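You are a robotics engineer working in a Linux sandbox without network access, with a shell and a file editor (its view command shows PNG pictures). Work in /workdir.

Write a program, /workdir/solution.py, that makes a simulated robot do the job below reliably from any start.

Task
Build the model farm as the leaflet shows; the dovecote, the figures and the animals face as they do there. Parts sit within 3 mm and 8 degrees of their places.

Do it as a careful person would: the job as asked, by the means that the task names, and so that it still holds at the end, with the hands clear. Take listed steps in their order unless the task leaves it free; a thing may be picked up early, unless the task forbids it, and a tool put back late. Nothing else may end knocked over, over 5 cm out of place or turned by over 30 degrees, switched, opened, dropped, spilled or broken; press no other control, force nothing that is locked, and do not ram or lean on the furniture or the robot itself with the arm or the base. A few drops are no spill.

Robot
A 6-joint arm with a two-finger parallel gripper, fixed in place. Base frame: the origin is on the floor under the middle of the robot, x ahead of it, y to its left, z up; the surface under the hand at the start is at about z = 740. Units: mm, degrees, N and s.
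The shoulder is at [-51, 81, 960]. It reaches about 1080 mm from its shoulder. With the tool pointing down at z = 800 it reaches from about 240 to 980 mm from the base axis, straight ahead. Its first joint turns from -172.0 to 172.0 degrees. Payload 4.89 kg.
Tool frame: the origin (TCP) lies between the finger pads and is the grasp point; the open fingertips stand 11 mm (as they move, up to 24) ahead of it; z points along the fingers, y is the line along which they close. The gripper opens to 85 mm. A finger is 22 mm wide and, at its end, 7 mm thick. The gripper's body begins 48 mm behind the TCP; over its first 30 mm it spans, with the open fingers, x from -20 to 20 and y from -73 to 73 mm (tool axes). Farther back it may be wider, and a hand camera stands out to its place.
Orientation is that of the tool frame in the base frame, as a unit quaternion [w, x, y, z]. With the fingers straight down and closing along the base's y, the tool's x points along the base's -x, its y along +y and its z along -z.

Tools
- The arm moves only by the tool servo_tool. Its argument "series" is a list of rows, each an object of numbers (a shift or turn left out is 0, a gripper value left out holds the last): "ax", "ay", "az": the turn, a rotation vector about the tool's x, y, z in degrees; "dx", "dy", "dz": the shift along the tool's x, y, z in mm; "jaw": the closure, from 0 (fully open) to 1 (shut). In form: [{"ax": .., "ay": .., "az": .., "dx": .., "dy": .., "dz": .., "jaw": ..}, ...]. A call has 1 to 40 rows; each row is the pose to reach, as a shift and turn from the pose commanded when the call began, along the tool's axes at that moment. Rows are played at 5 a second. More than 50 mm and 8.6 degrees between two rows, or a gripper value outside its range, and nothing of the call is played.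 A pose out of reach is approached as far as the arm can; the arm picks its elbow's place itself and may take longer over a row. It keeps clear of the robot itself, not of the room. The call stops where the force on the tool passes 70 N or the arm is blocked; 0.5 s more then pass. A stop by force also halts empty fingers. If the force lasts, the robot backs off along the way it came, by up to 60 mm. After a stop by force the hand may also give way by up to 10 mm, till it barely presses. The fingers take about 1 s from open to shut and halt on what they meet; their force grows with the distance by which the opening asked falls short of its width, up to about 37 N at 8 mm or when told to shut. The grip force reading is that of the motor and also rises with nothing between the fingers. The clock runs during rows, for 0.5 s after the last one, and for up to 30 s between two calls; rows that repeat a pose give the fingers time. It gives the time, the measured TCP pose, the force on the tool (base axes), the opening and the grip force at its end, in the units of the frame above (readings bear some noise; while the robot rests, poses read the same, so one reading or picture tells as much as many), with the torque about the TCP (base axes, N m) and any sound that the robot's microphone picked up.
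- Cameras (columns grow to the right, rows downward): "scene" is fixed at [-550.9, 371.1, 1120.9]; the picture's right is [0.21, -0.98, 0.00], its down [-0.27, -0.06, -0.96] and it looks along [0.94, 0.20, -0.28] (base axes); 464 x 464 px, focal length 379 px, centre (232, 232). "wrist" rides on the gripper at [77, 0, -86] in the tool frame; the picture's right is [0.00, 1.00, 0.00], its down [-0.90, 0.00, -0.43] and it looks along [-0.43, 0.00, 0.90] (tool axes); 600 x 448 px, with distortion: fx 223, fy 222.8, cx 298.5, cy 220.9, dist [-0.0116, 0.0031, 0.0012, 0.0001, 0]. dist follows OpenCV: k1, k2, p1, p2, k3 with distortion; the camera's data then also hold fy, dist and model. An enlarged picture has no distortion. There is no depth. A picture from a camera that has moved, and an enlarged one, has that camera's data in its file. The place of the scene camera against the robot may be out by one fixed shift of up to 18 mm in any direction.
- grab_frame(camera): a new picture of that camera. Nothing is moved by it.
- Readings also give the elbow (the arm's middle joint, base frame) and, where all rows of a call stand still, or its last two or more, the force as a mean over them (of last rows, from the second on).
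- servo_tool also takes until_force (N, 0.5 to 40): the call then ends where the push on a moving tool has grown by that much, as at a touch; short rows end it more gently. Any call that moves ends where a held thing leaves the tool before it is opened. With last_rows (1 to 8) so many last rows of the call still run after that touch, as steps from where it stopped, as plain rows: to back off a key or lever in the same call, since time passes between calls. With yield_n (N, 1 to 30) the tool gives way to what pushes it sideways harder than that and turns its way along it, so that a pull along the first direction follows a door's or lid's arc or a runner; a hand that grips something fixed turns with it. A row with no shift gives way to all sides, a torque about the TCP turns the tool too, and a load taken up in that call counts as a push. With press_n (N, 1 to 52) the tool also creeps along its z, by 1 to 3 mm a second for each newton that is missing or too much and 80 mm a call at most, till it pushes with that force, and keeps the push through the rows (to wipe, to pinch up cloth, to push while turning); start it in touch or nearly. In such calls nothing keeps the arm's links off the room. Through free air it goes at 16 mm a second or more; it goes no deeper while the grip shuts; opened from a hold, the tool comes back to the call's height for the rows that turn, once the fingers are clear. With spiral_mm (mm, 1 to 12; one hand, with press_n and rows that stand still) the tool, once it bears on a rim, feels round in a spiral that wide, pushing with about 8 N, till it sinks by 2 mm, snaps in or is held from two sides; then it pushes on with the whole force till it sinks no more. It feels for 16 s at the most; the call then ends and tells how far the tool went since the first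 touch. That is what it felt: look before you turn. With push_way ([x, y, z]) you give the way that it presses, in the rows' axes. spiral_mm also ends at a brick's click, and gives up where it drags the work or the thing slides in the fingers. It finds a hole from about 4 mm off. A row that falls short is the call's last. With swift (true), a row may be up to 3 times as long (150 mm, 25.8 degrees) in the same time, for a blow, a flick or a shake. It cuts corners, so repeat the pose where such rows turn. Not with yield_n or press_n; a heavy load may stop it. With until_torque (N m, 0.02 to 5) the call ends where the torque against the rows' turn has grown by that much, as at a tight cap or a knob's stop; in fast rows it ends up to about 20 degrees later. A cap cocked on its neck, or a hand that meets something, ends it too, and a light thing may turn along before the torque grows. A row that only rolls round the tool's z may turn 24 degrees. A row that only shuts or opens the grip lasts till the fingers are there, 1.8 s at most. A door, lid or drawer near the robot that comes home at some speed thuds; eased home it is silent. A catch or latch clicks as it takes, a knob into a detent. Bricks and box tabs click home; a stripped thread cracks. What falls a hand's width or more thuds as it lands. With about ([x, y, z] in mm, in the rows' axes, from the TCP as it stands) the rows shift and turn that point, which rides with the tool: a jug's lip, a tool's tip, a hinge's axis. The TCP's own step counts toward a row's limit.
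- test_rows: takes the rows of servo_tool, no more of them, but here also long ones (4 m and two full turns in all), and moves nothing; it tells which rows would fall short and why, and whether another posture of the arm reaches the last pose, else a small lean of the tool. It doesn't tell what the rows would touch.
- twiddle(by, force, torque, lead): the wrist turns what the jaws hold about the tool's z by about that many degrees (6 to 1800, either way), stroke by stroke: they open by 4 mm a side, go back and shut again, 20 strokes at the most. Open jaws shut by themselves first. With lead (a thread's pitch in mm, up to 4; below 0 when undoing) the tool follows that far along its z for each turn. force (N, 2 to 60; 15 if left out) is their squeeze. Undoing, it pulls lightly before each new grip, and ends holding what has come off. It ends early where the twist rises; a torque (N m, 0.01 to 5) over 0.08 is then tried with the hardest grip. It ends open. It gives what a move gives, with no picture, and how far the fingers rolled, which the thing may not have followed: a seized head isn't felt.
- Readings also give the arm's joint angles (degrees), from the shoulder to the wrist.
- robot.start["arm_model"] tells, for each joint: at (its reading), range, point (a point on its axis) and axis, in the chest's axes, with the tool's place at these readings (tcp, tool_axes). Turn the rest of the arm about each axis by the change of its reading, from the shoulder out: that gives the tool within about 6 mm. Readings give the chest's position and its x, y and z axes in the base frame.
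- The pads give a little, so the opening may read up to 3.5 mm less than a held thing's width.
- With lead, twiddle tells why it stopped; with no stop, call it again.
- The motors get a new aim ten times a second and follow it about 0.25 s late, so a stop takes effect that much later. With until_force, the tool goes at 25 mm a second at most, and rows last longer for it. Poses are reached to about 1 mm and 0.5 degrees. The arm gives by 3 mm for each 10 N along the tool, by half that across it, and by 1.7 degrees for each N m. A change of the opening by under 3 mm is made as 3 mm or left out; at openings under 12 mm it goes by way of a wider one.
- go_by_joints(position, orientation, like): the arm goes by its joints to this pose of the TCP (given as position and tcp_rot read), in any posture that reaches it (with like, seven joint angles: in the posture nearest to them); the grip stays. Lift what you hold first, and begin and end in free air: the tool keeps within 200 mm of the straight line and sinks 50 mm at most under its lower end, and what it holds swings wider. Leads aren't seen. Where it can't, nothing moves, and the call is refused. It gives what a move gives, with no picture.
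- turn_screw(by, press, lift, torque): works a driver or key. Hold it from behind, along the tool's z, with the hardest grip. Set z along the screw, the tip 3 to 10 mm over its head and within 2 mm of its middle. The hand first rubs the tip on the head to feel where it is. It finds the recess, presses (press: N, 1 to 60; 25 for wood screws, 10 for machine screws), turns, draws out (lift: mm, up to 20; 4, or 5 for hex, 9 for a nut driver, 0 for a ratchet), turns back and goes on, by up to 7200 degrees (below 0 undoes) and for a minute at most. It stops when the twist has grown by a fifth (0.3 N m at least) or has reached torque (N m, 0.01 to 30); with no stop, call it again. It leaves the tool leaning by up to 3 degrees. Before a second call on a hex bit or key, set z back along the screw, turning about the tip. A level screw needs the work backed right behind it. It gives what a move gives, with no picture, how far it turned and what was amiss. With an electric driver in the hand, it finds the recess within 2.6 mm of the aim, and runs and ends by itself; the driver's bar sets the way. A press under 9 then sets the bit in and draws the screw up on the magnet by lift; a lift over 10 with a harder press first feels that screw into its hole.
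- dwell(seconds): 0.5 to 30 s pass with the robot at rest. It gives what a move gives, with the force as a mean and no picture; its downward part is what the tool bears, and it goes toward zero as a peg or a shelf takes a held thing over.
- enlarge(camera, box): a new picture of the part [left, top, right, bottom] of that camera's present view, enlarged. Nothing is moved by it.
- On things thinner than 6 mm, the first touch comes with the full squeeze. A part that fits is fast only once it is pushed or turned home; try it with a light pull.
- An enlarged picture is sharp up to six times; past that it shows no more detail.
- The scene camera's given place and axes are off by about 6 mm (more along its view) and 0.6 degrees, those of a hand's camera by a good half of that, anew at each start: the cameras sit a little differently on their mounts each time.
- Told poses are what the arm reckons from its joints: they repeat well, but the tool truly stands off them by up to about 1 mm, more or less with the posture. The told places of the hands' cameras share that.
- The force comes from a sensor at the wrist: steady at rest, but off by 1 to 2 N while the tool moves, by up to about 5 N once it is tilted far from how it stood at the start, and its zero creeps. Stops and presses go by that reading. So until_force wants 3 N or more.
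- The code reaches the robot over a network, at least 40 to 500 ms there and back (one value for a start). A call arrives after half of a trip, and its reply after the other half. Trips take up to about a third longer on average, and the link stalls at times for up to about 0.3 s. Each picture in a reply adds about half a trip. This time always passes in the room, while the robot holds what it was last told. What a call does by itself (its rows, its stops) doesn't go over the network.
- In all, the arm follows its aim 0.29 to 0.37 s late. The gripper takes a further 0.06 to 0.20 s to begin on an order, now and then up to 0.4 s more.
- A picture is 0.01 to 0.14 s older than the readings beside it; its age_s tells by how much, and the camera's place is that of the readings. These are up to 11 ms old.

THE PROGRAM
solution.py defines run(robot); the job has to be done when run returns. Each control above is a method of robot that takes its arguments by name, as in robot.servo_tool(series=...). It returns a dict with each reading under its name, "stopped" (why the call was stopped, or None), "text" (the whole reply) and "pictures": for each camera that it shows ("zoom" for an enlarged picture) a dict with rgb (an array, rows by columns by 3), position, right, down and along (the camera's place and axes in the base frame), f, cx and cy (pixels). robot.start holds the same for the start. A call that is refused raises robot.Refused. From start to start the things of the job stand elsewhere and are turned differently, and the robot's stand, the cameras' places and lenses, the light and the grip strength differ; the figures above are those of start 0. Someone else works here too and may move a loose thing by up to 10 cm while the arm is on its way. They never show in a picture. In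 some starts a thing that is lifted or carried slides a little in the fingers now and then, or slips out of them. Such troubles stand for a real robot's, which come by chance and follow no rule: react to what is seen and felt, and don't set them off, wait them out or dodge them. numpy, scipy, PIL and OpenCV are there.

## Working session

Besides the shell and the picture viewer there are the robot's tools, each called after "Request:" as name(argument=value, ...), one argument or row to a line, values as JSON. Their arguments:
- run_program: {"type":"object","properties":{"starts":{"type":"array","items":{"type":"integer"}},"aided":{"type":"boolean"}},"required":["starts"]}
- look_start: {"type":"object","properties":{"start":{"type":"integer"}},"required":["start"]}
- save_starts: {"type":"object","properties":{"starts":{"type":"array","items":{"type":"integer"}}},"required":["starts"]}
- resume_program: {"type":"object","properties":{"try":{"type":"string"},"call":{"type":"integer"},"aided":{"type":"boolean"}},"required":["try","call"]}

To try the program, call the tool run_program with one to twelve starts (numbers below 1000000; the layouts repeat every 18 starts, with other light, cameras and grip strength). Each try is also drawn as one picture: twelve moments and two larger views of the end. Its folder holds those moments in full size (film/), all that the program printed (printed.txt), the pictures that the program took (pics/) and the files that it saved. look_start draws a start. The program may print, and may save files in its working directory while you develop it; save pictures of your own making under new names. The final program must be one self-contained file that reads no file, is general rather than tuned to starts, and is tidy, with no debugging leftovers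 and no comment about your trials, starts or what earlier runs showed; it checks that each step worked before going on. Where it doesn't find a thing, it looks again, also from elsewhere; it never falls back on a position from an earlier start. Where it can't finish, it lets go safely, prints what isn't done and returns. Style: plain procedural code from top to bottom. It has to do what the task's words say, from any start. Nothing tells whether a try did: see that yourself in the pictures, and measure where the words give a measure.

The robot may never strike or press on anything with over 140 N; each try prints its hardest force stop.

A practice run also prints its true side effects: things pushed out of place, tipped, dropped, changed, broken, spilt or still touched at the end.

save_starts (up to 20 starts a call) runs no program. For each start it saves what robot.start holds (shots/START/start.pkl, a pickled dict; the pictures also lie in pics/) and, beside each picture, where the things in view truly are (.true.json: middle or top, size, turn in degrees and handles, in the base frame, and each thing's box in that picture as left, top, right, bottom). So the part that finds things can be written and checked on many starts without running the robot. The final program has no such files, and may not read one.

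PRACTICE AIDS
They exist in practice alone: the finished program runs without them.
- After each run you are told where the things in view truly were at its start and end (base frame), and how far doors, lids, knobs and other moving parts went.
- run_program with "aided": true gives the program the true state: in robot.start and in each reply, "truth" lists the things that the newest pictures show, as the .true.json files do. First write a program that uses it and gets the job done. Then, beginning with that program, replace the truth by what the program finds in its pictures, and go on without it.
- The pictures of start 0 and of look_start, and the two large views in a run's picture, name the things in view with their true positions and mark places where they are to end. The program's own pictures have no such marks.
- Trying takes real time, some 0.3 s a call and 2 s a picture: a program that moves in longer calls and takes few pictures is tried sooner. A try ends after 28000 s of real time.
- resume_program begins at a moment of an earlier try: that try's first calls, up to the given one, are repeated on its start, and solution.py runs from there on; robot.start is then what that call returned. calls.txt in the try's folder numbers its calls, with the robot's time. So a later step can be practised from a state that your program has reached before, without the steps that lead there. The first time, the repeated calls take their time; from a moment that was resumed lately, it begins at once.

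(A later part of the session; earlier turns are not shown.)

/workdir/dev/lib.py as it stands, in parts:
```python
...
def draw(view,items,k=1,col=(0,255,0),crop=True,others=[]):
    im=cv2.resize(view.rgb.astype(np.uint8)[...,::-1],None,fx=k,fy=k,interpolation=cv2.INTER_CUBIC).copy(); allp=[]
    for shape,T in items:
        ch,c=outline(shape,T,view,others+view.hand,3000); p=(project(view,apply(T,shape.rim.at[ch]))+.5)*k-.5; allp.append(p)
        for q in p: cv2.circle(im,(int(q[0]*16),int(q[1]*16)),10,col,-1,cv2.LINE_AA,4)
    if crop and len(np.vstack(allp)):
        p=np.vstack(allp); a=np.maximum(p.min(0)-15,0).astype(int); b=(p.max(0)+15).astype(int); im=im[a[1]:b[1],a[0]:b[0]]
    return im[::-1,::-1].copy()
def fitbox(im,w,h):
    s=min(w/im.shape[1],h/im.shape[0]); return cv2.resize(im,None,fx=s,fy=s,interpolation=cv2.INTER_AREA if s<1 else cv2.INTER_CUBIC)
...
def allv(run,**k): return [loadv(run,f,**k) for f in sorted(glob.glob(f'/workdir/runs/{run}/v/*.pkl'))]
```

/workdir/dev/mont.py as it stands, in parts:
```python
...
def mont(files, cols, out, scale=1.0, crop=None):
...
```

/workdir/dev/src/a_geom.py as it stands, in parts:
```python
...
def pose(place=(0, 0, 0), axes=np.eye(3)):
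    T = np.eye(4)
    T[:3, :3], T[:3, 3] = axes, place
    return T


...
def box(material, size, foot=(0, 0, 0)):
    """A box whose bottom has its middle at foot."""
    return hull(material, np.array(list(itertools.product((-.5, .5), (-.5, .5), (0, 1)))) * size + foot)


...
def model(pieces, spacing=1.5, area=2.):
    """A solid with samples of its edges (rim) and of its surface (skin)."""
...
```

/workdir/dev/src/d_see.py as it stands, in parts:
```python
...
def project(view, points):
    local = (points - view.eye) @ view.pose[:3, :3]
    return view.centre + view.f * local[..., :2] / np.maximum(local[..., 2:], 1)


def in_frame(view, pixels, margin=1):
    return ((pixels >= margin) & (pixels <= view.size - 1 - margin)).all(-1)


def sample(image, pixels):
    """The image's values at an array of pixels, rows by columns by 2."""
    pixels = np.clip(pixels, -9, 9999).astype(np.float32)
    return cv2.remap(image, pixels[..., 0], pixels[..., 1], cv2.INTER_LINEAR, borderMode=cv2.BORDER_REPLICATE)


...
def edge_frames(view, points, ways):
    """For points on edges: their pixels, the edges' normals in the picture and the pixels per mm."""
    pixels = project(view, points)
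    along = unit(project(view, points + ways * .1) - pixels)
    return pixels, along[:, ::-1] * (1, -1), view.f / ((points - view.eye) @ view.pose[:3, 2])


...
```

```bash
cd /workdir/dev; cat src/f_plate.py src/j_run.py; for f in build.py dtrace.py lib.py tr.py x_survey.py tune.py; do echo "#### $f"; cat $f; done
```

```text
# ------------------------------------------------------------------------------------------------------------- plate

def match_plate(view, level):
    """Looks for the plate in a view whose frame has the board at this level. Gives a merit and the plate's pose."""
    cell, count = 3, 400
    ray = apply(view.pose, (*(view.size / 2 - view.centre) / view.f, 1)) - view.eye
    middle = view.eye + ray * np.clip((level + PLATE_TOP - view.eye[2]) / min(ray[2], -1e-3), 0, 1200)
    x, y = np.meshgrid(*[(np.arange(count) - count / 2) * cell + m for m in middle[:2]])
    pixels = project(view, np.dstack([x, y, 0 * x + level + PLATE_TOP]))
    red, green, blue = np.log(sample(view.rgb, pixels).astype(np.float32) + 8).transpose(2, 0, 1)
    seen = in_frame(view, pixels).astype(np.float32)
    olive = green - red + .3 * np.clip(green - blue, 0, .5) - .3 * np.clip(4.2 - green, 0, 1)
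    usual = cv2.blur(olive * seen, (151, 151)) / (cv2.blur(seen, (151, 151)) + 1e-3)
    olive = np.clip((olive - usual - .07) / .06, -1, 1) * seen
    u, v = np.meshgrid(*[(np.arange(141) - 70) * cell] * 2)
    pattern = np.where((abs(u) < 155) & (abs(v) < 90), 1, -.5 * ((abs(u) < 175) & (abs(v) < 110)))
    for sx, sy, length, width in SOCKETS:
        pattern[(abs(u - sx) < length / 2) & (abs(v - sy) < width / 2)] = -2
    best = -1, None
    for yaw in range(0, 360, 3):
        turned = cv2.warpAffine(pattern.astype(np.float32), cv2.getRotationMatrix2D((70, 70), -yaw, 1), (141, 141))
        _, merit, _, (i, j) = cv2.minMaxLoc(cv2.filter2D(olive, -1, turned / np.abs(pattern).sum().item()))
        if merit > best[0]:
            best = merit, pose((x[j, i], y[j, i], level)) @ turn(Z, yaw)
    return best


def find_plate(job):
    """Finds the plate roughly: by the start's pictures first, then by searching round the robot from high up."""
    level = TABLE_HEIGHT - TABLE
    guesses = [match_plate(place_view(make_view(picture), job.farm, job.mount), level)
               for picture in job.robot.start["pictures"].values()]
    spots = [T[:3, 3] for _, T in sorted(guesses, key=lambda guess: -guess[0])] + [job.tool[:3, 3]]
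    spots += [apply(turn(Z, a), 620 * X) for a in (0, 35, 70, -35, -70)]
    for spot in spots[:1] + spots:
        over = pose((*spot[:2], level + 350), job.tool[:3, :3])
        if not reachable(job, over) or not go(job, raised(job.tool, over[2, 3] - job.tool[2, 3])) or not go(job, over):
            continue
        view = snap(job, cube((*spot[:2], level), (230, 230, 0)))
        merit, T = match_plate(view, level)
        trace(job, "plate", merit, [g[0] for g in guesses])  # DEV
        if merit > .45:
            job.farm, job.tool = T, inverse(T) @ job.told
            return place_view(view, job.farm, job.mount)
    return None


def socket_edges(view, reach, others):
    """Finds the near rims of the sockets. Gives points on them, their outward normals and the pixels found."""
    points, normals = [], []
    for x, y, *size in SOCKETS:
        for normal, share in itertools.product((X, -X, Y, -Y), np.linspace(-.33, .33, 5)):
            points.append((x, y, PLATE_TOP) + (normal / 2 + np.cross(Z, normal) * share) * (*size, 0))
            normals.append(normal)
    points, normals = np.array(points), np.array(normals)
    keep = (((view.eye - points) * normals).sum(1) > 0) & in_sight(view, points, others + view.hand)
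    points, normals = points[keep], normals[keep]
    if not keep.any():
        return points, normals, points[:, :2]
    steps = np.arange(-reach - 1.5, reach + 1.5, .04)
    pixels = project(view, points[:, None] + normals[:, None] * steps[:, None])
    slope = ndimage.gaussian_filter1d(sample(view.rgb[..., 1].astype(np.float32), pixels), 12, order=1, mode="nearest")
    best = np.arange(len(points)), (slope * (np.abs(steps) < reach)).argmax(1)
    keep = (slope[best] > .4) & (np.abs(steps[best[1]]) < reach - .05)
    return points[keep], normals[keep], pixels[best][keep]


def calibrate(job):
    """Pictures the plate from several sides and solves for its pose and for the hand camera's true place."""
    first = find_plate(job)
    if first is None:
        return False
    map_heights(job)
    views = [first]
    for azimuth, slant, side in ((-135, 35, 180), (-90, 40, -90), (-45, 35, 0), (45, 25, 60), (0, 0, -60)):
        views += look(job, PLATE_TOP * Z, (150, 85, 0), azimuth, slant, 290, side)
    return solve_mount(job, views)


def solve_mount(job, views):
    rough, guess = job.farm, np.zeros(13)

    def misses(x):
        rows = [x[6:] / (40, 40, 60, 4, 4, 4, 3)]
        for view, (points, normals, pixels) in zip(views, found):
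            place_view(view, rough @ nudge(x), x[6:])
            rays = np.c_[(pixels - view.centre) / view.f, np.ones(len(pixels))] @ view.pose[:3, :3].T
            rows.append(((view.eye + rays * (PLATE_TOP - view.eye[2]) / rays[:, 2:] - points) * normals).sum(1))
        return np.concatenate(rows)

    for reach in (9, 8, 5, 3, 1.5, 1):
        found = [socket_edges(place_view(view, rough @ nudge(guess), guess[6:]), reach, []) for view in views]
        fit = least_squares(misses, guess, loss="cauchy", f_scale=reach / 4)
        guess = fit.x
    job.farm, job.mount = rough @ nudge(guess), guess[6:]
    job.tool = inverse(job.farm) @ job.told
    job.plate_views = [place_view(view, job.farm, job.mount) for view in views]
    trace(job, "calibrated", guess, len(fit.fun), np.median(np.abs(fit.fun)))  # DEV
    return len(fit.fun) > 250 and np.median(np.abs(fit.fun)) < .3


# --------------------------------------------------------------------------------------------------------------- job

def begin(robot):
    """The state of the job. Until the plate is found, the farm's frame is the base frame."""
    start = robot.start
    job = SimpleNamespace(robot=robot, farm=np.eye(4), mount=np.zeros(7), parts=[], views=[],
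                          lens=make_view(start["pictures"]["wrist"]), ground=np.full(MAP_SIZE, TABLE, np.float32),
                          shoulder=np.add(start["chest position"], start["arm_model"]["point"][0]))
    read(job, start)
    job.camera = inverse(job.told) @ job.lens.told
    raise_heights(job.ground, solid(furniture()), np.eye(4))
    return job
#### build.py
import glob,sys,re
final='final' in sys.argv
extra=[a for a in sys.argv[1:] if a.endswith('.py')]
t=''.join(open(f).read() for f in sorted(glob.glob('/workdir/dev/src/[a-z]_*.py')))
if final: t=''.join(l for l in t.splitlines(True) if '# DEV' not in l)
else: t+='\n\n'+open('/workdir/dev/dtrace.py').read()+''.join('\n\n'+open(e).read() for e in extra)
open('/workdir/solution.py','w').write(t); compile(t,'s','exec'); print(len(t.splitlines()),'lines')
#### dtrace.py
import pickle, time, os
cv2.setNumThreads(1)
_T0 = time.time()
_N = [0]
np.set_printoptions(suppress=True, linewidth=220, precision=2)
def trace(job, what, *a):
    f = open("trace.txt", "a")
    if what == "move":
        r, T, o = a
        job.t = r["t"]; _N[0] += 1
        D = inverse(T) @ job.tool
        extra = [l for l in r["text"].split("\n") if l.split(":")[0] not in ("t", "position", "mean force", "tcp_rot", "contact_force", "ft_torque", "grip_width", "finger_force", "elbow", "chest position", "chest axes", "joint angles", "joints allow a turn about the tool's z of")]
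        print(f"  mv t={r['t']:.1f} at", job.tool[:3, 3], "err", job.tool[:3, 3] - T[:3, 3], turn_vector(D), "F", job.force, "gap", r["grip_width"], r["finger_force"], o or "", r["stopped"] or "", extra or "", file=f)
    elif what == "snap":
        v = a[0]; v.n = _N[0] = _N[0] + 1
        os.makedirs("v", exist_ok=True)
        pickle.dump(dict(told=v.told, told_f=v.told_f, centre=v.centre, size=v.size, tool=v.tool, gap=job.gap, farm=job.farm, mount=job.mount,
                         png=cv2.imencode(".png", v.rgb)[1]), open(f"v/{v.n:04d}.pkl", "wb"))
        print(f"  snap {v.n}", file=f)
    else:
        print(f"[{getattr(job, 't', 0):.0f}s real {time.time() - _T0:.0f} cpu {time.process_time():.0f}]", what, *[np.round(x, 2) if isinstance(x, (float, np.ndarray)) else x for x in a], file=f)
#### lib.py
import glob, pickle, time, sys
for _f in sorted(glob.glob('/workdir/dev/src/[a-z]_*.py')):
    exec(compile(open(_f).read(),_f,'exec'))
from mont import mont
np.set_printoptions(suppress=True,linewidth=200,precision=2)
def trace(*a): pass
def draw(view,items,k=1,col=(0,255,0),crop=True,others=[]):
    im=cv2.resize(view.rgb.astype(np.uint8)[...,::-1],None,fx=k,fy=k,interpolation=cv2.INTER_CUBIC).copy(); allp=[]
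    for shape,T in items:
        ch,c=outline(shape,T,view,others+view.hand,3000); p=(project(view,apply(T,shape.rim.at[ch]))+.5)*k-.5; allp.append(p)
        for q in p: cv2.circle(im,(int(q[0]*16),int(q[1]*16)),10,col,-1,cv2.LINE_AA,4)
    if crop and len(np.vstack(allp)):
        p=np.vstack(allp); a=np.maximum(p.min(0)-15,0).astype(int); b=(p.max(0)+15).astype(int); im=im[a[1]:b[1],a[0]:b[0]]
    return im[::-1,::-1].copy()
def fitbox(im,w,h):
    s=min(w/im.shape[1],h/im.shape[0]); return cv2.resize(im,None,fx=s,fy=s,interpolation=cv2.INTER_AREA if s<1 else cv2.INTER_CUBIC)
def loadv(run,n,farm=None,mount=None):
    d=pickle.load(open(f'/workdir/runs/{run}/v/{n:04d}.pkl','rb')) if isinstance(n,int) else pickle.load(open(n,'rb'))
    v=SimpleNamespace(**d); v.rgb=cv2.imdecode(v.png,1); del v.png
    farm=v.farm if farm is None else farm; place_view(v,farm,v.mount if mount is None else mount)
    v.hand=[(hand(round(v.gap)).front,inverse(farm)@v.tool,1)]; return v
def allv(run,**k): return [loadv(run,f,**k) for f in sorted(glob.glob(f'/workdir/runs/{run}/v/*.pkl'))]
#### tr.py
import json,glob,numpy as np
def truth(s):
    d={}
    for f in sorted(glob.glob(f'/workdir/shots/{s}/pics/*.true.json')):
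        for t in json.load(open(f))['things']: d[(t['name'],tuple(t['centre']))]=t
    return list(d.values())
def W(c): return np.array([(c[0]-c[1])*.70711,(c[0]+c[1])*.70711,c[2]-752])
def origin(s):
    for t in truth(s):
        if t['name']=='long barn wall': w=W(t['centre']); return np.array([round((w[0]+275+10)/50)*50-10,round((w[1]-80-5)/50)*50+5,0])
if __name__=='__main__':
  for s in range(18):
    o=origin(s); out=[]
    for t in truth(s):
        p=W(t['centre'])-o; y=(t['yaw']+45+180)%360-180; n=t['name'].replace('barn ','').replace('model ','').replace('dovecote ','d').split()[-1] if 'wall' not in t['name'] else t['name'][:2]
        if abs(y)<3 and t['tilt']==0 and n in('lo','post','dfoot','cypress','well','dloft','droof'): continue
        out.append(f"{n}({p[0]:.0f},{p[1]:.0f},{t['foot_top_z'][0]-752:.0f}..{t['foot_top_z'][1]-752:.0f},y{y:.0f}"+(f",t{t['tilt']})" if t['tilt'] else ')'))
    print(s,o[:2],' '.join(out))
#### x_survey.py
def run(robot):
    job = begin(robot)
    print("cal", calibrate(job), job.mount)
    tiles = [(x, y, 15) for x in (-420, -140, 140, 420) for y in ((-160, 25) if x in (-420, 140) else (25, -160))]
    for k, azimuth in enumerate((-140, -40, 90)):
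        for tile in tiles[::-1] if k % 2 == 0 else tiles:
            job.views += look(job, np.array(tile), (140, 95, 20), azimuth, 33, 380)
    trace(job, "surveyed", len(job.views))
    look(job, np.array((190, 190, 40)), (105, 20, 40), -97, 55, 330, -90)
    pickle.dump(dict(farm=job.farm, mount=job.mount), open("cal.pkl", "wb"))
    trace(job, "end")
#### tune.py
from lib import *
import lib, re, ast
from scipy.spatial import cKDTree
def tune(fn,cases,iters=4,write=True,prior=1.0):
    """cases: (builder name, T, views, others, slack)"""
    src=open('/workdir/dev/src/b_parts.py').read(); m=re.search(r'def %s\(.*?(?=\n\n\n|\Z)'%fn,src,re.S); text=m.group(0)
    toks=list(re.finditer(r'(?<![\w.])\d+\.\d+',text)); p0=np.array([float(t.group()) for t in toks])
    def txt(p,fmt='%.4f'):
        o=text
        for t,v in reversed(list(zip(toks,p))): o=o[:t.start()]+fmt%v+o[t.end():]
        return o
    def build(p):
        g=dict(vars(lib)); exec(txt(p),g); return {n:model(g[n](),1.) for n in set(c[0] for c in cases)}
    p=p0.copy(); Ts=[c[1] for c in cases]
    for it in range(iters):
        ms=build(p); obs=[]; sh=[]
        for k,(n,_,vs,oth,slack) in enumerate(cases):
            Ts[k],s=fit_pose(ms[n],Ts[k],vs,oth,(2,1,.7,.5),slack,around=Ts[k] if slack is not None else None); sh+=list(s)
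            for v in vs:
                ch,c=outline(ms[n],Ts[k],v,oth+v.hand,3000)
                if len(ch)<8: continue
                px,nr,sc=edge_frames(v,apply(Ts[k],ms[n].rim.at[ch]),ms[n].rim.way[ch]@Ts[k][:3,:3].T)
                off,con=find_edges(v,px,nr,max(1.5,sc.mean()*(1.6 if it<2 else .9))); g=con>.025
                obs.append((k,v,(px+nr*off[:,None])[g],nr[g],sc[g],px[g],np.clip(con[g]/.06,0,1)*min(1,sc.mean()/4)))
        def res(ms,dT=None):
            r=[]
            for k,v,q,nr,sc,px,w in obs:
                n=cases[k][0]; T=Ts[k] if dT is None or dT[0]!=k else Ts[k]@nudge(dT[1])
                ch,c=outline(ms[n],T,v,[],5000); p2,n2,_=edge_frames(v,apply(T,ms[n].rim.at[ch]),ms[n].rim.way[ch]@T[:3,:3].T)
                fe=lambda p,n:np.c_[p,4*(n[:,0]**2-n[:,1]**2),8*n[:,0]*n[:,1]]
                j=cKDTree(fe(p2,n2)).query(fe(px,nr))[1]; r.append(((q-p2[j])*n2[j]).sum(1)*np.sign((n2[j]*nr).sum(1))/sc)
            return np.concatenate(r)
        r0=res(ms); w=np.concatenate([o[6] for o in obs]); J=[np.clip((res(build(p+.2*e))-r0)/.2,-1.5,1.5) for e in np.eye(len(p))]; pri=[prior]*len(p)
        for k,c in enumerate(cases):
            J+=[(res(ms,(k,.1*e))-r0)/.1 for e in np.eye(6)]; pri+=list(c[4] if c[4] is not None else [5]*6)
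        J=np.array(J).T; pri=np.array(pri,float); d=np.zeros(J.shape[1]); x0=np.r_[p-p0,np.zeros(len(d)-len(p))]
        for wd in (1,.6,.4,.3):
            W=w/(1+((r0+J@d)/wd)**2); d=-np.linalg.solve(J.T@(J*W[:,None])+np.diag(1/pri**2),J.T@(W*r0)+x0/pri**2)
        p=p+d[:len(p)]
        for k in range(len(cases)): Ts[k]=Ts[k]@nudge(d[len(p)+6*k:][:6])
        if it in(0,iters-1): print(fn,'it',it,'mad',np.round(np.median(abs(r0)),3),'share',np.round(np.nanmean(sh),2),end='; ')
    print([f'{a}->{b:.2f}' for a,b in zip(p0,p) if abs(a-b)>.15],[np.round(T[:3,3],1).tolist() for T in Ts][:3])
    if write:
        src=open('/workdir/dev/src/b_parts.py').read(); open('/workdir/dev/src/b_parts.py','w').write(src.replace(text,txt(p,'%.1f'))); exec(txt(p,'%.1f'),vars(lib))
    return Ts
if __name__=='__main__':
    from chk import S,VW
    tray=[(solid([box(WOOD,(2000,2000,10))]),np.eye(4),-.05)]
    def case(n):
        T0,vs=S[n]; intray=n in('post','dovecote_foot','well','cypress','shepherd','flower_seller','hen_keeper','sheep')
        return (n,T0,[VW(*v) for v in vs],tray if intray else [],None if n=='canopy' else (5,5,.02 if intray else .5,.05,.05,5))
    for fn in sys.argv[1:]:
        tune(fn,[case(n) for n in ({'figure':['shepherd','flower_seller','hen_keeper']}.get(fn,[fn]))])
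```

View /workdir/start0/pics/000_wrist.png

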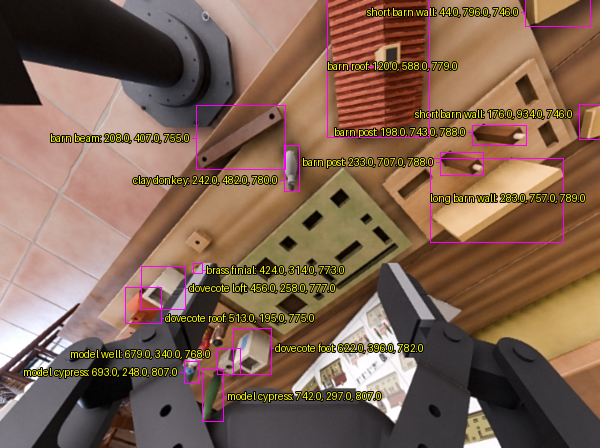

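```bash
cd /workdir/dev; cat mont.py; python tr.py; cat > t2.py <<'E'
from lib import *
vs=allv('013_start0')
print(len(vs),[tuple(v.size) for v in vs[:8]],[round(v.f) for v in vs])
ims=[fitbox(v.rgb[...,::-1],400,300) for v in vs[6:30]]
rows=[np.hstack([cv2.copyMakeBorder(i,0,300-i.shape[0],0,400-i.shape[1],0) for i in ims[k:k+4]]) for k in range(0,24,4)]
cv2.imwrite('m1.png',np.vstack(rows))
E
python t2.py
```

```text
import sys, cv2, numpy as np
def mont(files, cols, out, scale=1.0, crop=None):
    ims=[]
    for f in files:
        im=cv2.imread(f) if isinstance(f,str) else f
        if crop: im=im[crop[1]:crop[3],crop[0]:crop[2]]
        if scale!=1: im=cv2.resize(im,None,fx=scale,fy=scale,interpolation=cv2.INTER_CUBIC if scale>1 else cv2.INTER_AREA)
        ims.append(im)
    h=max(i.shape[0] for i in ims); w=max(i.shape[1] for i in ims)
    rows=(len(ims)+cols-1)//cols
    M=np.zeros((rows*h,cols*w,3),np.uint8)
    for k,i in enumerate(ims):
        M[k//cols*h:k//cols*h+i.shape[0],k%cols*w:k%cols*w+i.shape[1]]=i
    cv2.imwrite(out,M)
0 [-60 655] sh(-472,-61,-12..0,y-37,t90) sh(-476,130,-12..0,y169,t90) donkey(-110,-143,0..56,y48) beam(-81,-220,-12..18,y-16,t19) roof(-271,-154,0..54,y-125) finial(138,-133,0..42,y-32) canopy(376,-118,0..50,y-17,t56)
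1 [ 90 755] sh(-391,80,0..75,y0) sh(-418,-39,0..75,y18) donkey(-217,10,0..56,y0) beam(-42,-209,0..12,y-3) roof(-261,-117,0..54,y113) dloft(226,-114,0..50,y177) droof(285,-202,0..47,y43) finial(25,-159,0..42,y-8) canopy(399,-218,-18..41,y20,t144)
2 [140 655] sh(-295,-38,0..75,y108) sh(-390,5,0..75,y0) donkey(-218,10,0..56,y0) beam(-40,-217,-12..20,y15,t21) roof(-305,-120,0..54,y0) finial(71,-144,0..42,y176) canopy(366,-103,-10..34,y78,t78)
3 [-10 655] sh(-390,80,0..75,y0) sh(-415,-31,0..75,y70) donkey(-194,-104,0..56,y100) beam(-74,-230,-12..6,y178,t90) roof(-381,-148,0..54,y28) finial(-102,-138,0..42,y92) canopy(415,-156,-15..46,y-96,t17)
4 [ 40 655] sh(-477,97,-12..0,y-180,t90) sh(-471,-64,-12..0,y126,t90) donkey(-217,10,0..56,y0) beam(-80,-201,0..12,y158) roof(-283,-101,0..55,y-33,t1) finial(6,-115,0..42,y59) canopy(413,-178,-10..23,y-38,t78)
5 [ 40 655] sh(-390,80,0..75,y0) sh(-418,-4,0..75,y-1) donkey(-210,-77,0..56,y42) beam(-33,-154,0..12,y23) roof(-362,-116,0..54,y168) finial(72,-168,0..42,y21) canopy(393,-202,-11..23,y-153,t77)
6 [ 40 705] sh(-423,78,0..75,y-6) sh(-390,6,0..75,y0) donkey(-199,-161,0..56,y-80) beam(41,-186,0..12,y157) roof(-337,-124,0..54,y118) finial(24,-123,0..42,y-102) canopy(360,-226,-22..26,y-106,t78)
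7 [ 40 655] sh(-468,74,-12..0,y103,t90) sh(-390,5,0..75,y0) donkey(-217,10,0..56,y0) beam(-117,-172,0..12,y-8) roof(-283,-122,0..54,y73) droof(281,-201,0..47,y-55) finial(144,-152,0..42,y-31) canopy(369,-185,-9..23,y-46,t79)
8 [ 90 755] sh(-424,-52,0..75,y-130) sh(-483,31,-12..0,y151,t90) donkey(-217,10,0..56,y0) beam(-35,-165,0..12,y13) roof(-269,-114,0..54,y5) finial(193,-203,0..42,y87) canopy(143,-209,-13..28,y-53,t94)
9 [ 40 655] sh(-469,-59,-12..26,y-86,t90) sh(-469,46,-12..0,y-170,t90) donkey(-217,10,0..56,y0) beam(-16,-226,-12..0,y178) roof(-270,-97,0..55,y-33) droof(285,-183,0..47,y63) finial(171,8,0..42,y20) canopy(452,-24,-18..41,y123,t144)
10 [ 40 555] sh(-390,81,0..75,y0) sh(-396,-54,0..75,y-15) donkey(-217,10,0..56,y0) beam(50,-204,0..12,y173) roof(-263,-152,0..54,y-57) finial(33,-119,0..42,y-28) canopy(487,-198,-21..11,y85,t79)
11 [ 40 705] sh(-299,-53,0..75,y-1) sh(-474,-125,-12..0,y-4,t90) donkey(-105,-169,0..56,y57) beam(-186,-171,0..12,y87) roof(-302,-164,0..54,y162) finial(-19,-164,0..42,y97) canopy(461,-207,-18..41,y83,t144)
12 [-10 705] sh(-390,80,0..75,y0) sh(-416,-94,0..75,y-141) donkey(-162,-124,0..56,y170) beam(-51,-199,0..12,y-27) roof(-302,-163,0..54,y-174) finial(137,-161,0..42,y48) canopy(419,-188,-18..41,y88,t144)
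13 [ 40 705] sh(-325,-64,0..75,y0) sh(-420,-80,0..75,y-51) donkey(-183,-112,0..56,y88) beam(28,-185,0..12,y173) roof(-307,-174,0..54,y-5) finial(-152,-198,0..42,y-76) canopy(406,-195,-10..23,y-56,t78)
14 [ 90 705] sh(-422,-100,0..75,y-153) sh(-390,5,0..75,y0) donkey(-341,-239,-13..6,y179,t91) beam(-31,-163,0..12,y16) roof(-305,-120,0..54,y0) finial(75,-131,0..42,y-145) canopy(450,-227,-18..41,y113,t144)
15 [ 40 655] sh(-390,80,0..75,y0) sh(-353,-46,0..75,y77) donkey(-217,10,0..56,y0) beam(-210,-127,0..12,y89) roof(-343,-154,0..54,y102) finial(101,-215,-12..30,y-94) canopy(420,-38,-12..45,y79)
16 [ 40 555] sh(-391,80,0..75,y0) sh(-418,-66,0..75,y-80) donkey(-217,10,0..56,y0) beam(-121,-239,-12..0,y-178,t180) roof(-244,-97,0..55,y-103) finial(51,-136,0..42,y-165) canopy(412,-212,-18..41,y26,t144)
17 [-10 655] sh(-390,80,0..75,y0) sh(-390,5,0..75,y0) donkey(34,-167,0..56,y134) beam(-136,-179,0..12,y93) roof(-381,-165,0..54,y113) finial(-51,-218,-12..30,y40) canopy(138,-246,-22..11,y142,t79)
31 [(np.int64(600), np.int64(447)), (np.int64(600), np.int64(447)), (np.int64(600), np.int64(447)), (np.int64(600), np.int64(447)), (np.int64(600), np.int64(447)), (np.int64(600), np.int64(447)), (np.int64(600), np.int64(447)), (np.int64(600), np.int64(447))] [376, 387, 415, 386, 399, 432, 447, 449, 447, 447, 445, 447, 452, 508, 446, 447, 446, 447, 446, 447, 447, 446, 425, 390, 447, 425, 423, 393, 448, 393, 630]
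```

View /workdir/dev/m1.png

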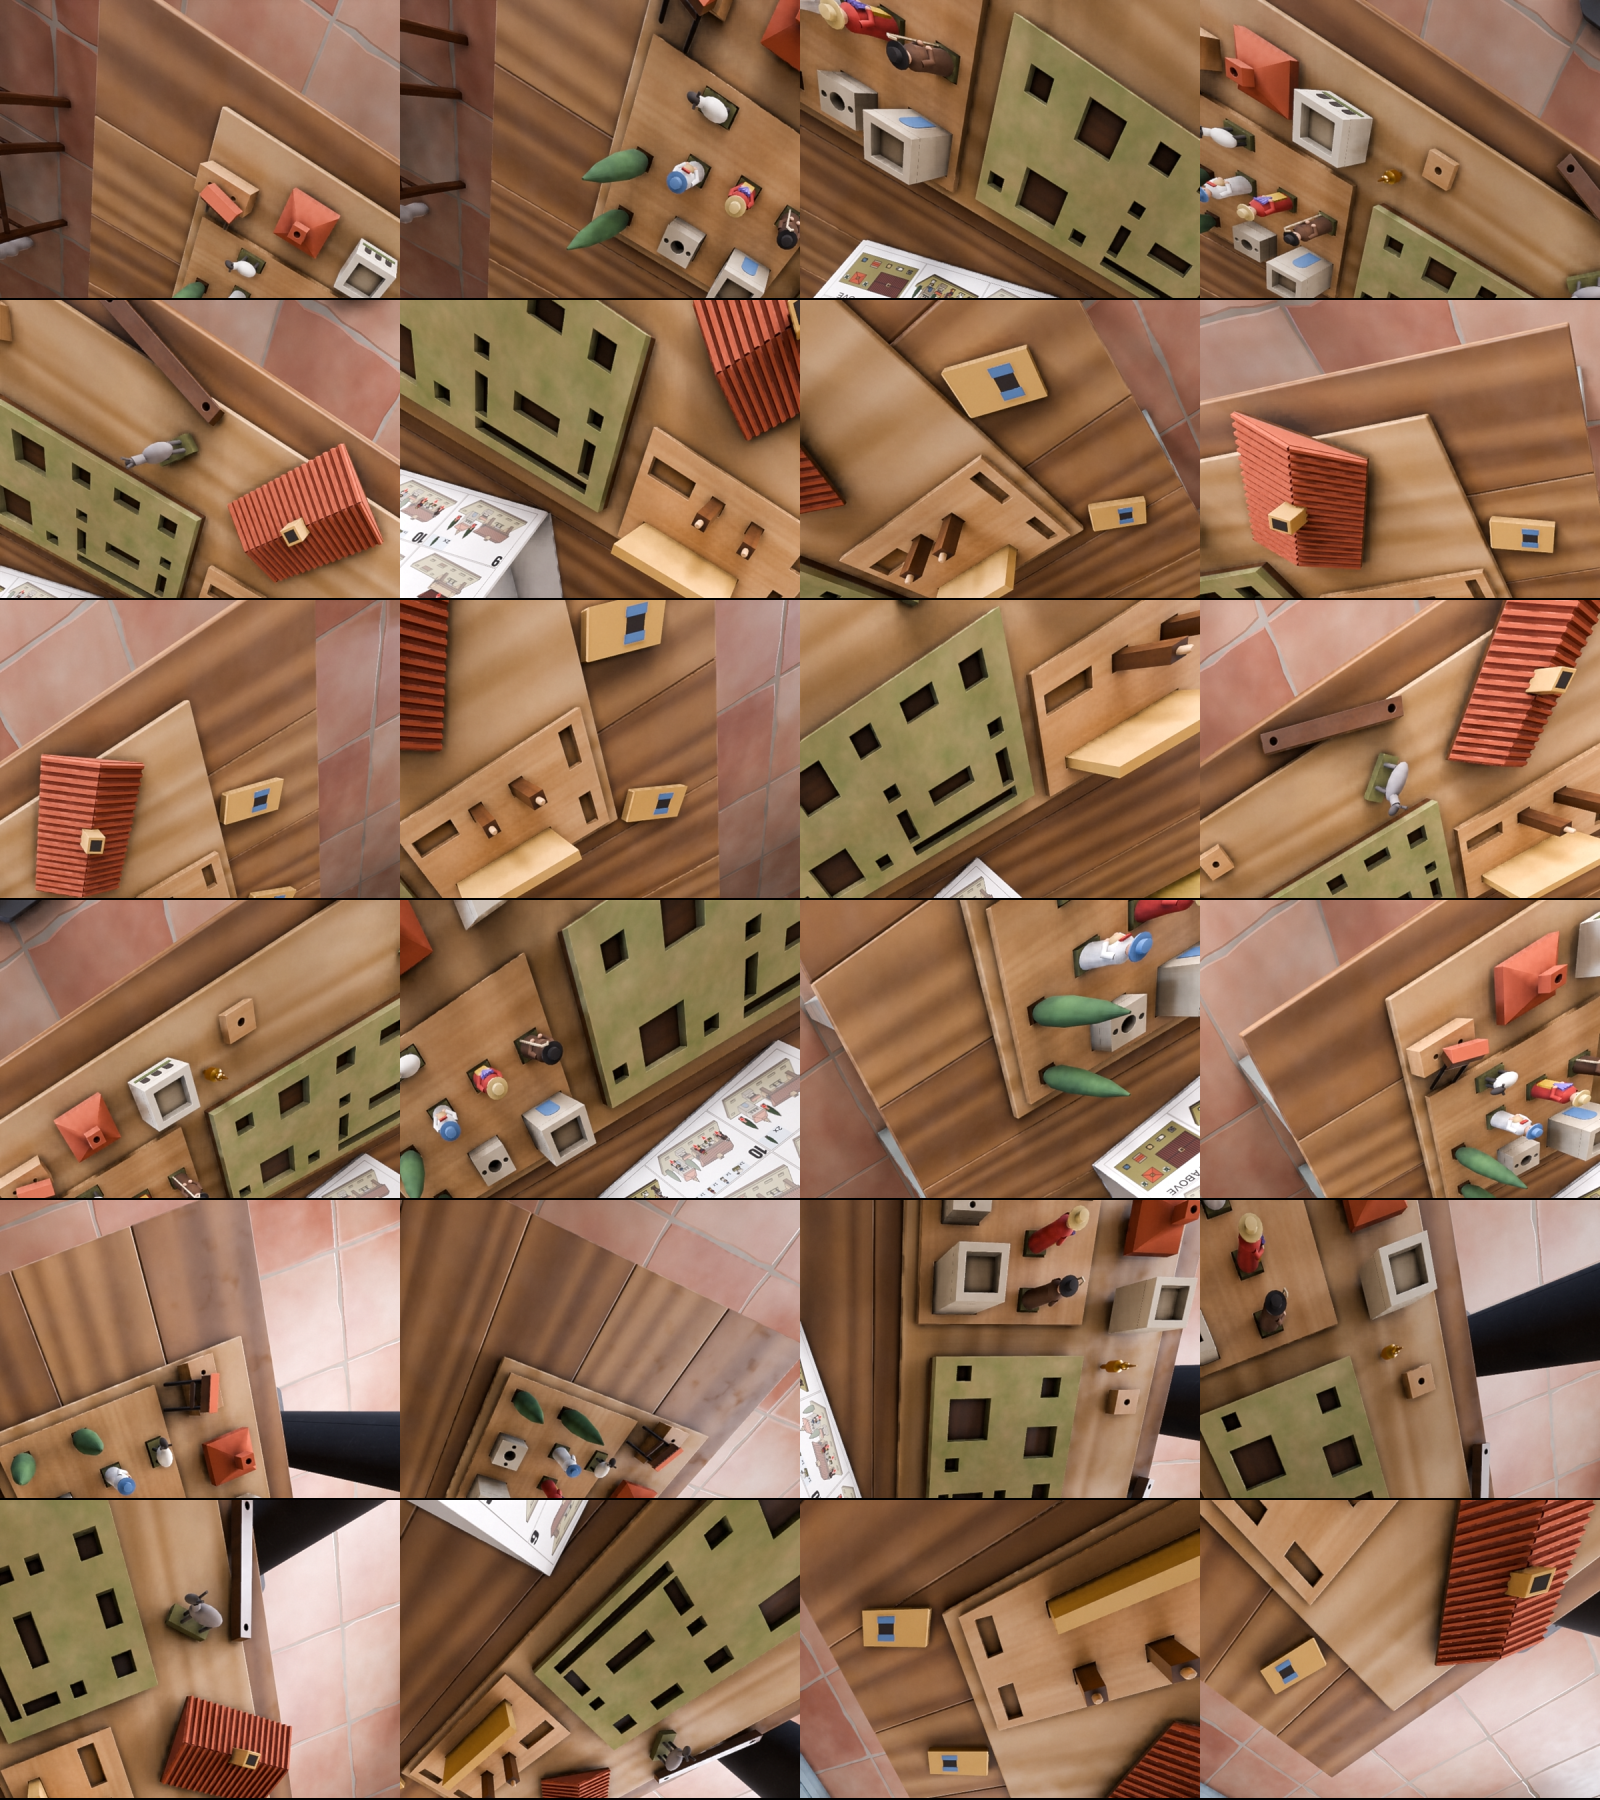

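```bash
cd /workdir/dev; cat >> lib.py <<'E'
def survey(s):
    return allv(f'013_start{s}' if s<9 else f'014_start{s}')
def ortho(vs,z,x0=-650,x1=650,y0=-300,y1=350,k=1.2):
    x,y=np.meshgrid(np.arange(x0,x1,1/k),np.arange(y1,y0,-1/k)); P=np.dstack([x,y,0*x+z]); st=[]
    for v in vs:
        p=project(v,P); c=sample(v.rgb,p).astype(np.float16); c[~in_frame(v,p)|((P-v.eye)@v.pose[:3,2]<10)]=np.nan; st.append(c)
    import warnings; warnings.simplefilter('ignore')
    im=np.nan_to_num(np.nanmean(np.array(st),0,dtype=np.float32)).astype(np.uint8)[...,::-1].copy()
    return im,lambda x,y:(int((x-x0)*k),int((y1-y)*k))
E
cat > t2.py <<'E'
from lib import *
out=[]
for s in (0,10):
    vs=survey(s)
    im,f=ortho(vs[6:31],-12)
    for x in range(-600,650,100): cv2.line(im,f(x,-300),f(x,350),(0,255,255),1); cv2.putText(im,str(x),f(x+2,-290),0,.4,(255,255,255))
    for y in range(-200,350,100): cv2.line(im,f(-650,y),f(650,y),(0,255,255),1); cv2.putText(im,str(y),f(-648,y+2),0,.4,(255,255,255))
    out.append(im)
cv2.imwrite('m1.png',np.vstack(out))
E
python t2.py
```

```text
(no output)
```

View /workdir/dev/m1.png

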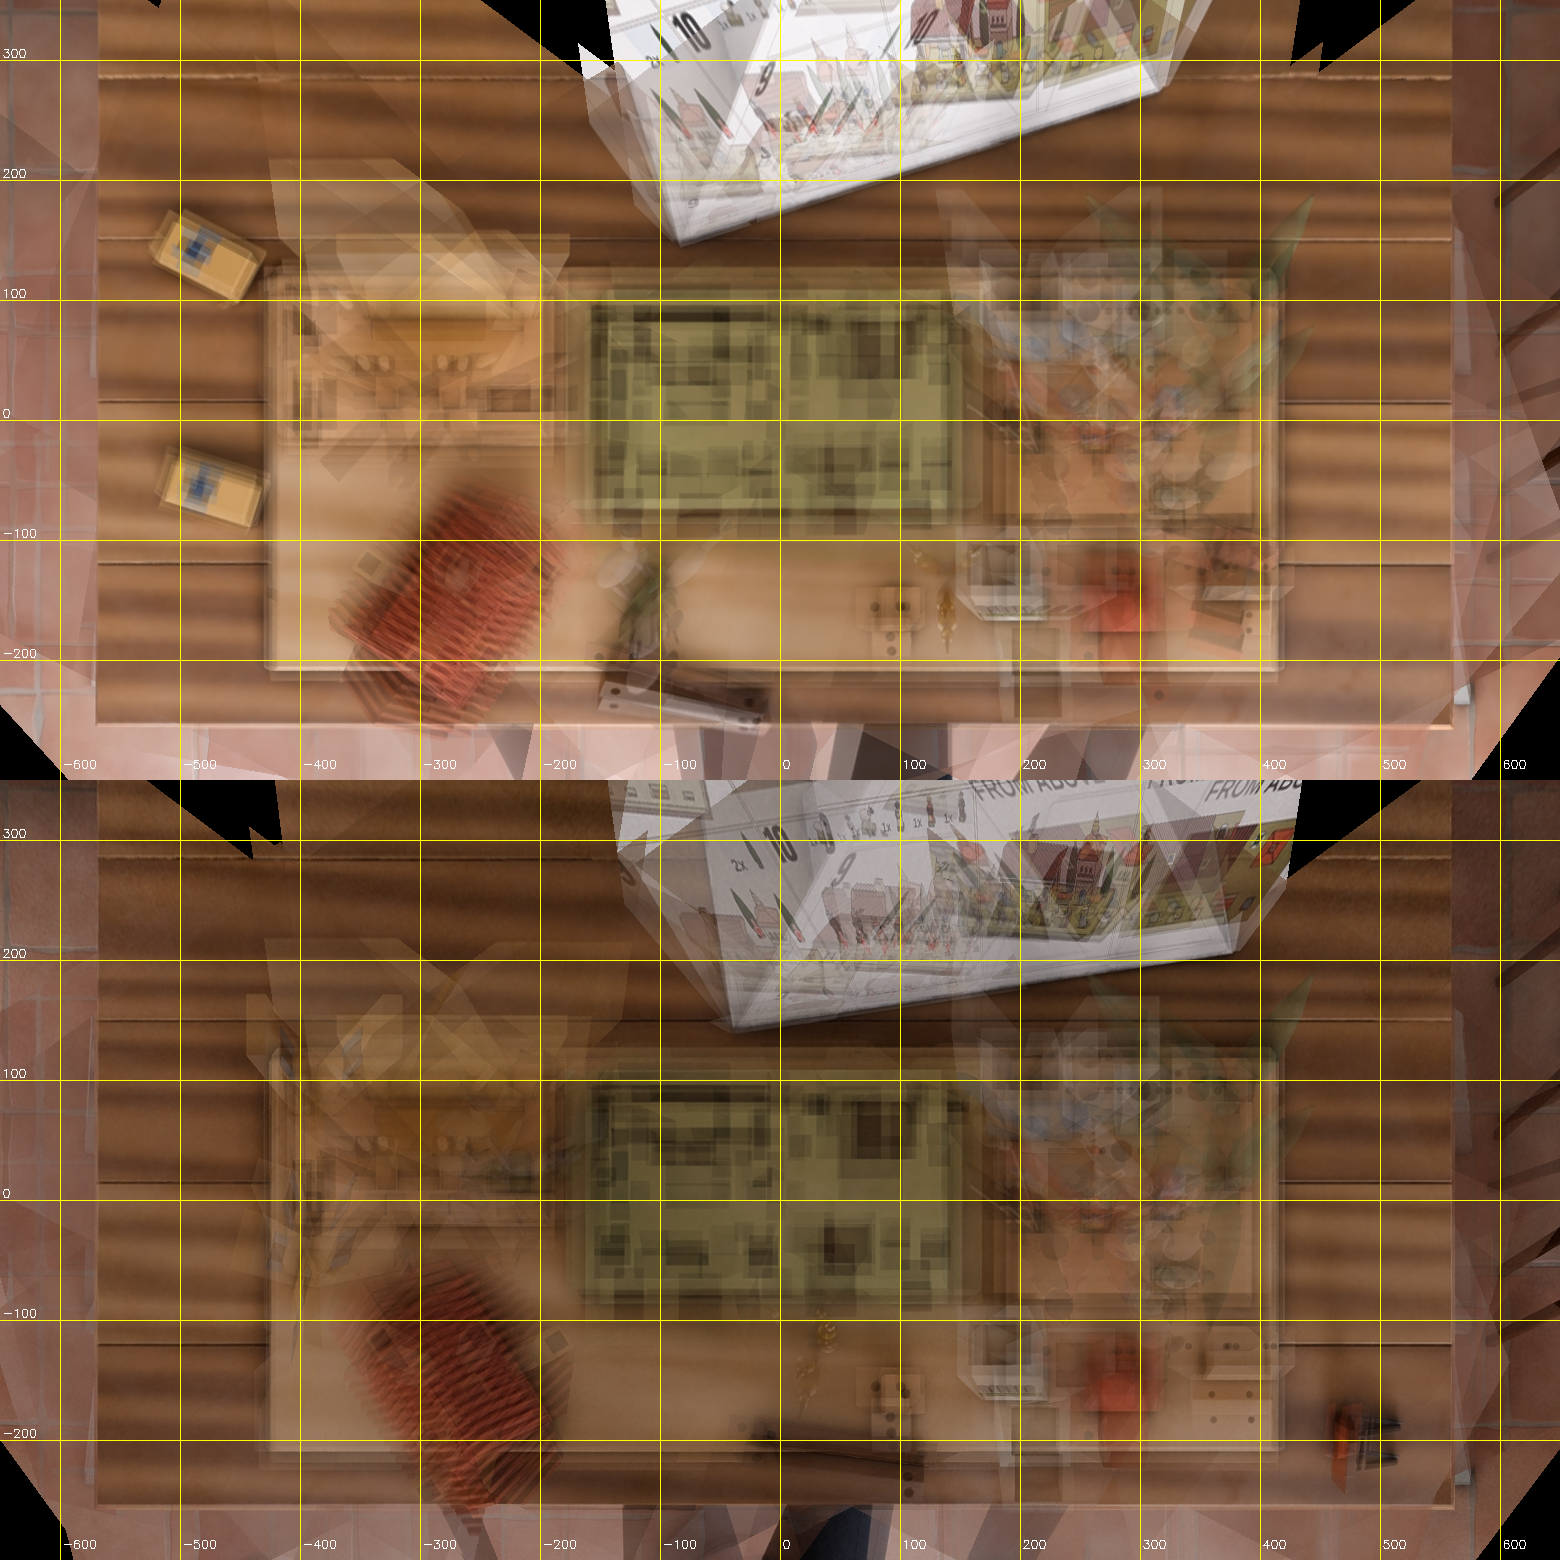

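```bash
cd /workdir/dev; cat > t2.py <<'E'
from lib import *
VS=[v for s in (2,3,5,7,10,12,13) for v in survey(s)[1:30]]
for v in VS:
    g=cv2.GaussianBlur(np.log(v.rgb.astype(np.float32)+10),(0,0),.7); v.gx=cv2.Sobel(g,-1,1,0); v.gy=cv2.Sobel(g,-1,0,1)
def edge(axis,c,a,b,z,rc=9,rz=6):
    cs=np.arange(c-rc,c+rc,.25); zs=np.arange(z-rz,z+rz+.1,.5); acc=np.zeros((len(zs),len(cs))); 
    t=np.linspace(a,b,24)
    for v in VS:
        P=np.zeros((len(zs),len(cs),len(t),3)); P[...,axis]=cs[None,:,None]; P[...,1-axis]=t; P[...,2]=zs[:,None,None]
        mid=P[len(zs)//2,len(cs)//2]; ok=in_frame(v,project(v,mid),15)
        if ok.sum()<8: continue
        _,n,_=edge_frames(v,mid,np.tile(np.eye(3)[1-axis],(len(t),1)))
        p=project(v,P).reshape(-1,len(t),2)
        d=(sample(v.gx,p)*n[:,:1]+sample(v.gy,p)*n[:,1:])[:,ok]
        acc+=np.minimum(np.linalg.norm(np.median(d,1),axis=-1),.6).reshape(acc.shape)
    mx=(acc==ndimage.maximum_filter(acc,7)); idx=sorted(zip(*np.nonzero(mx)),key=lambda i:-acc[i])[:2]
    return [(float(cs[j]),float(zs[i]),int(acc[i,j])) for i,j in idx]
for name,(x0,x1,y0,y1,z) in dict(table=(-570,560,-255,100,-12),board=(-422,414,-207,117,0),plate=(-158,150,-90,90,20),trayL=(-409,-186,-24,109,10),trayR=(186,399,-91,104,10),hc=(352,412,-158,-128,20),hf=(88,112,-172,-148,15)).items():
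    r=dict(rc=12,rz=12) if name[0]=='h' else {}
    print(name,'x0',edge(0,x0,y0+4,y1-4,z,**r),'x1',edge(0,x1,y0+4,y1-4,z,**r)); print('    y0',edge(1,y0,x0+4,x1-4,z,**r),'y1',edge(1,y1,x0+4,x1-4,z,**r))
E
python t2.py
```

```text
table x0 [(-571.25, -15.5, 21), (-568.75, -12.5, 20)] x1 [(558.25, -10.5, 22), (560.75, -14.0, 19)]
    y0 [(-257.75, -18.0, 3), (-257.5, -18.0, 3)] y1 [(108.5, -12.5, 22), (91.0, -17.0, 21)]
board x0 [(-425.25, -1.5, 24), (-427.5, -4.5, 24)] x1 [(415.75, -1.0, 25), (413.5, 1.5, 22)]
    y0 [(-208.75, 0.5, 26), (-211.75, -2.5, 26)] y1 [(123.5, -6.0, 38), (122.0, -4.5, 37)]
plate x0 [(-160.0, 20.5, 32), (-163.0, 16.0, 31)] x1 [(150.0, 20.0, 31), (152.5, 16.5, 29)]
    y0 [(-91.0, 15.0, 47), (-88.25, 20.0, 47)] y1 [(90.75, 17.0, 46), (88.0, 21.0, 46)]
trayL x0 [(-410.0, 8.0, 23), (-412.0, 4.5, 22)] x1 [(-181.0, 4.0, 40), (-184.5, 7.0, 37)]
    y0 [(-26.75, 4.0, 42), (-25.75, 7.0, 42)] y1 [(117.5, 16.0, 23), (115.75, 6.5, 13)]
trayR x0 [(182.75, 4.0, 32), (185.0, 6.5, 32)] x1 [(401.75, 4.5, 23), (403.75, 7.0, 22)]
    y0 [(-90.5, 7.0, 43), (-92.25, 5.0, 42)] y1 [(112.25, 9.5, 30), (109.75, 12.5, 30)]
hc x0 [(350.25, 24.0, 20), (346.25, 8.0, 14)] x1 [(415.5, 12.0, 15), (410.5, 24.5, 14)]
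    y0 [(-155.25, 24.0, 19), (-161.25, 15.5, 17)] y1 [(-125.25, 22.0, 17), (-125.5, 22.5, 17)]
hf x0 [(80.25, 12.0, 26), (76.0, 7.0, 25)] x1 [(110.0, 12.0, 21), (111.5, 14.5, 18)]
    y0 [(-180.0, 12.0, 20), (-182.75, 8.5, 20)] y1 [(-147.5, 6.0, 32), (-146.25, 13.0, 32)]
```

```bash
cd /workdir/dev; cat > t2.py <<'E'
from lib import *
def slab(x0,x1,y0,y1,z0,z1): return box(WOOD,(x1-x0,y1-y0,z1-z0),((x0+x1)/2,(y0+y1)/2,z0))
F=model([slab(-570,560,-255,500,-40,-12),slab(-425,415,-209,119,-12,0),slab(-160,150,-88,88,0,20),slab(-410,-185,-25,112,0,8),slab(185,403,-90,112,0,8),slab(350,410,-155,-125,0,24),slab(80,110,-180,-150,0,12)],4,4000)
vs=survey(10)
ims=[draw(vs[i],[(F,np.eye(4))],1.3,crop=False) for i in (6,7,9,12,13,21)]
mont(ims,2,'m1.png')
E
python t2.py
```

```text
(no output)
```

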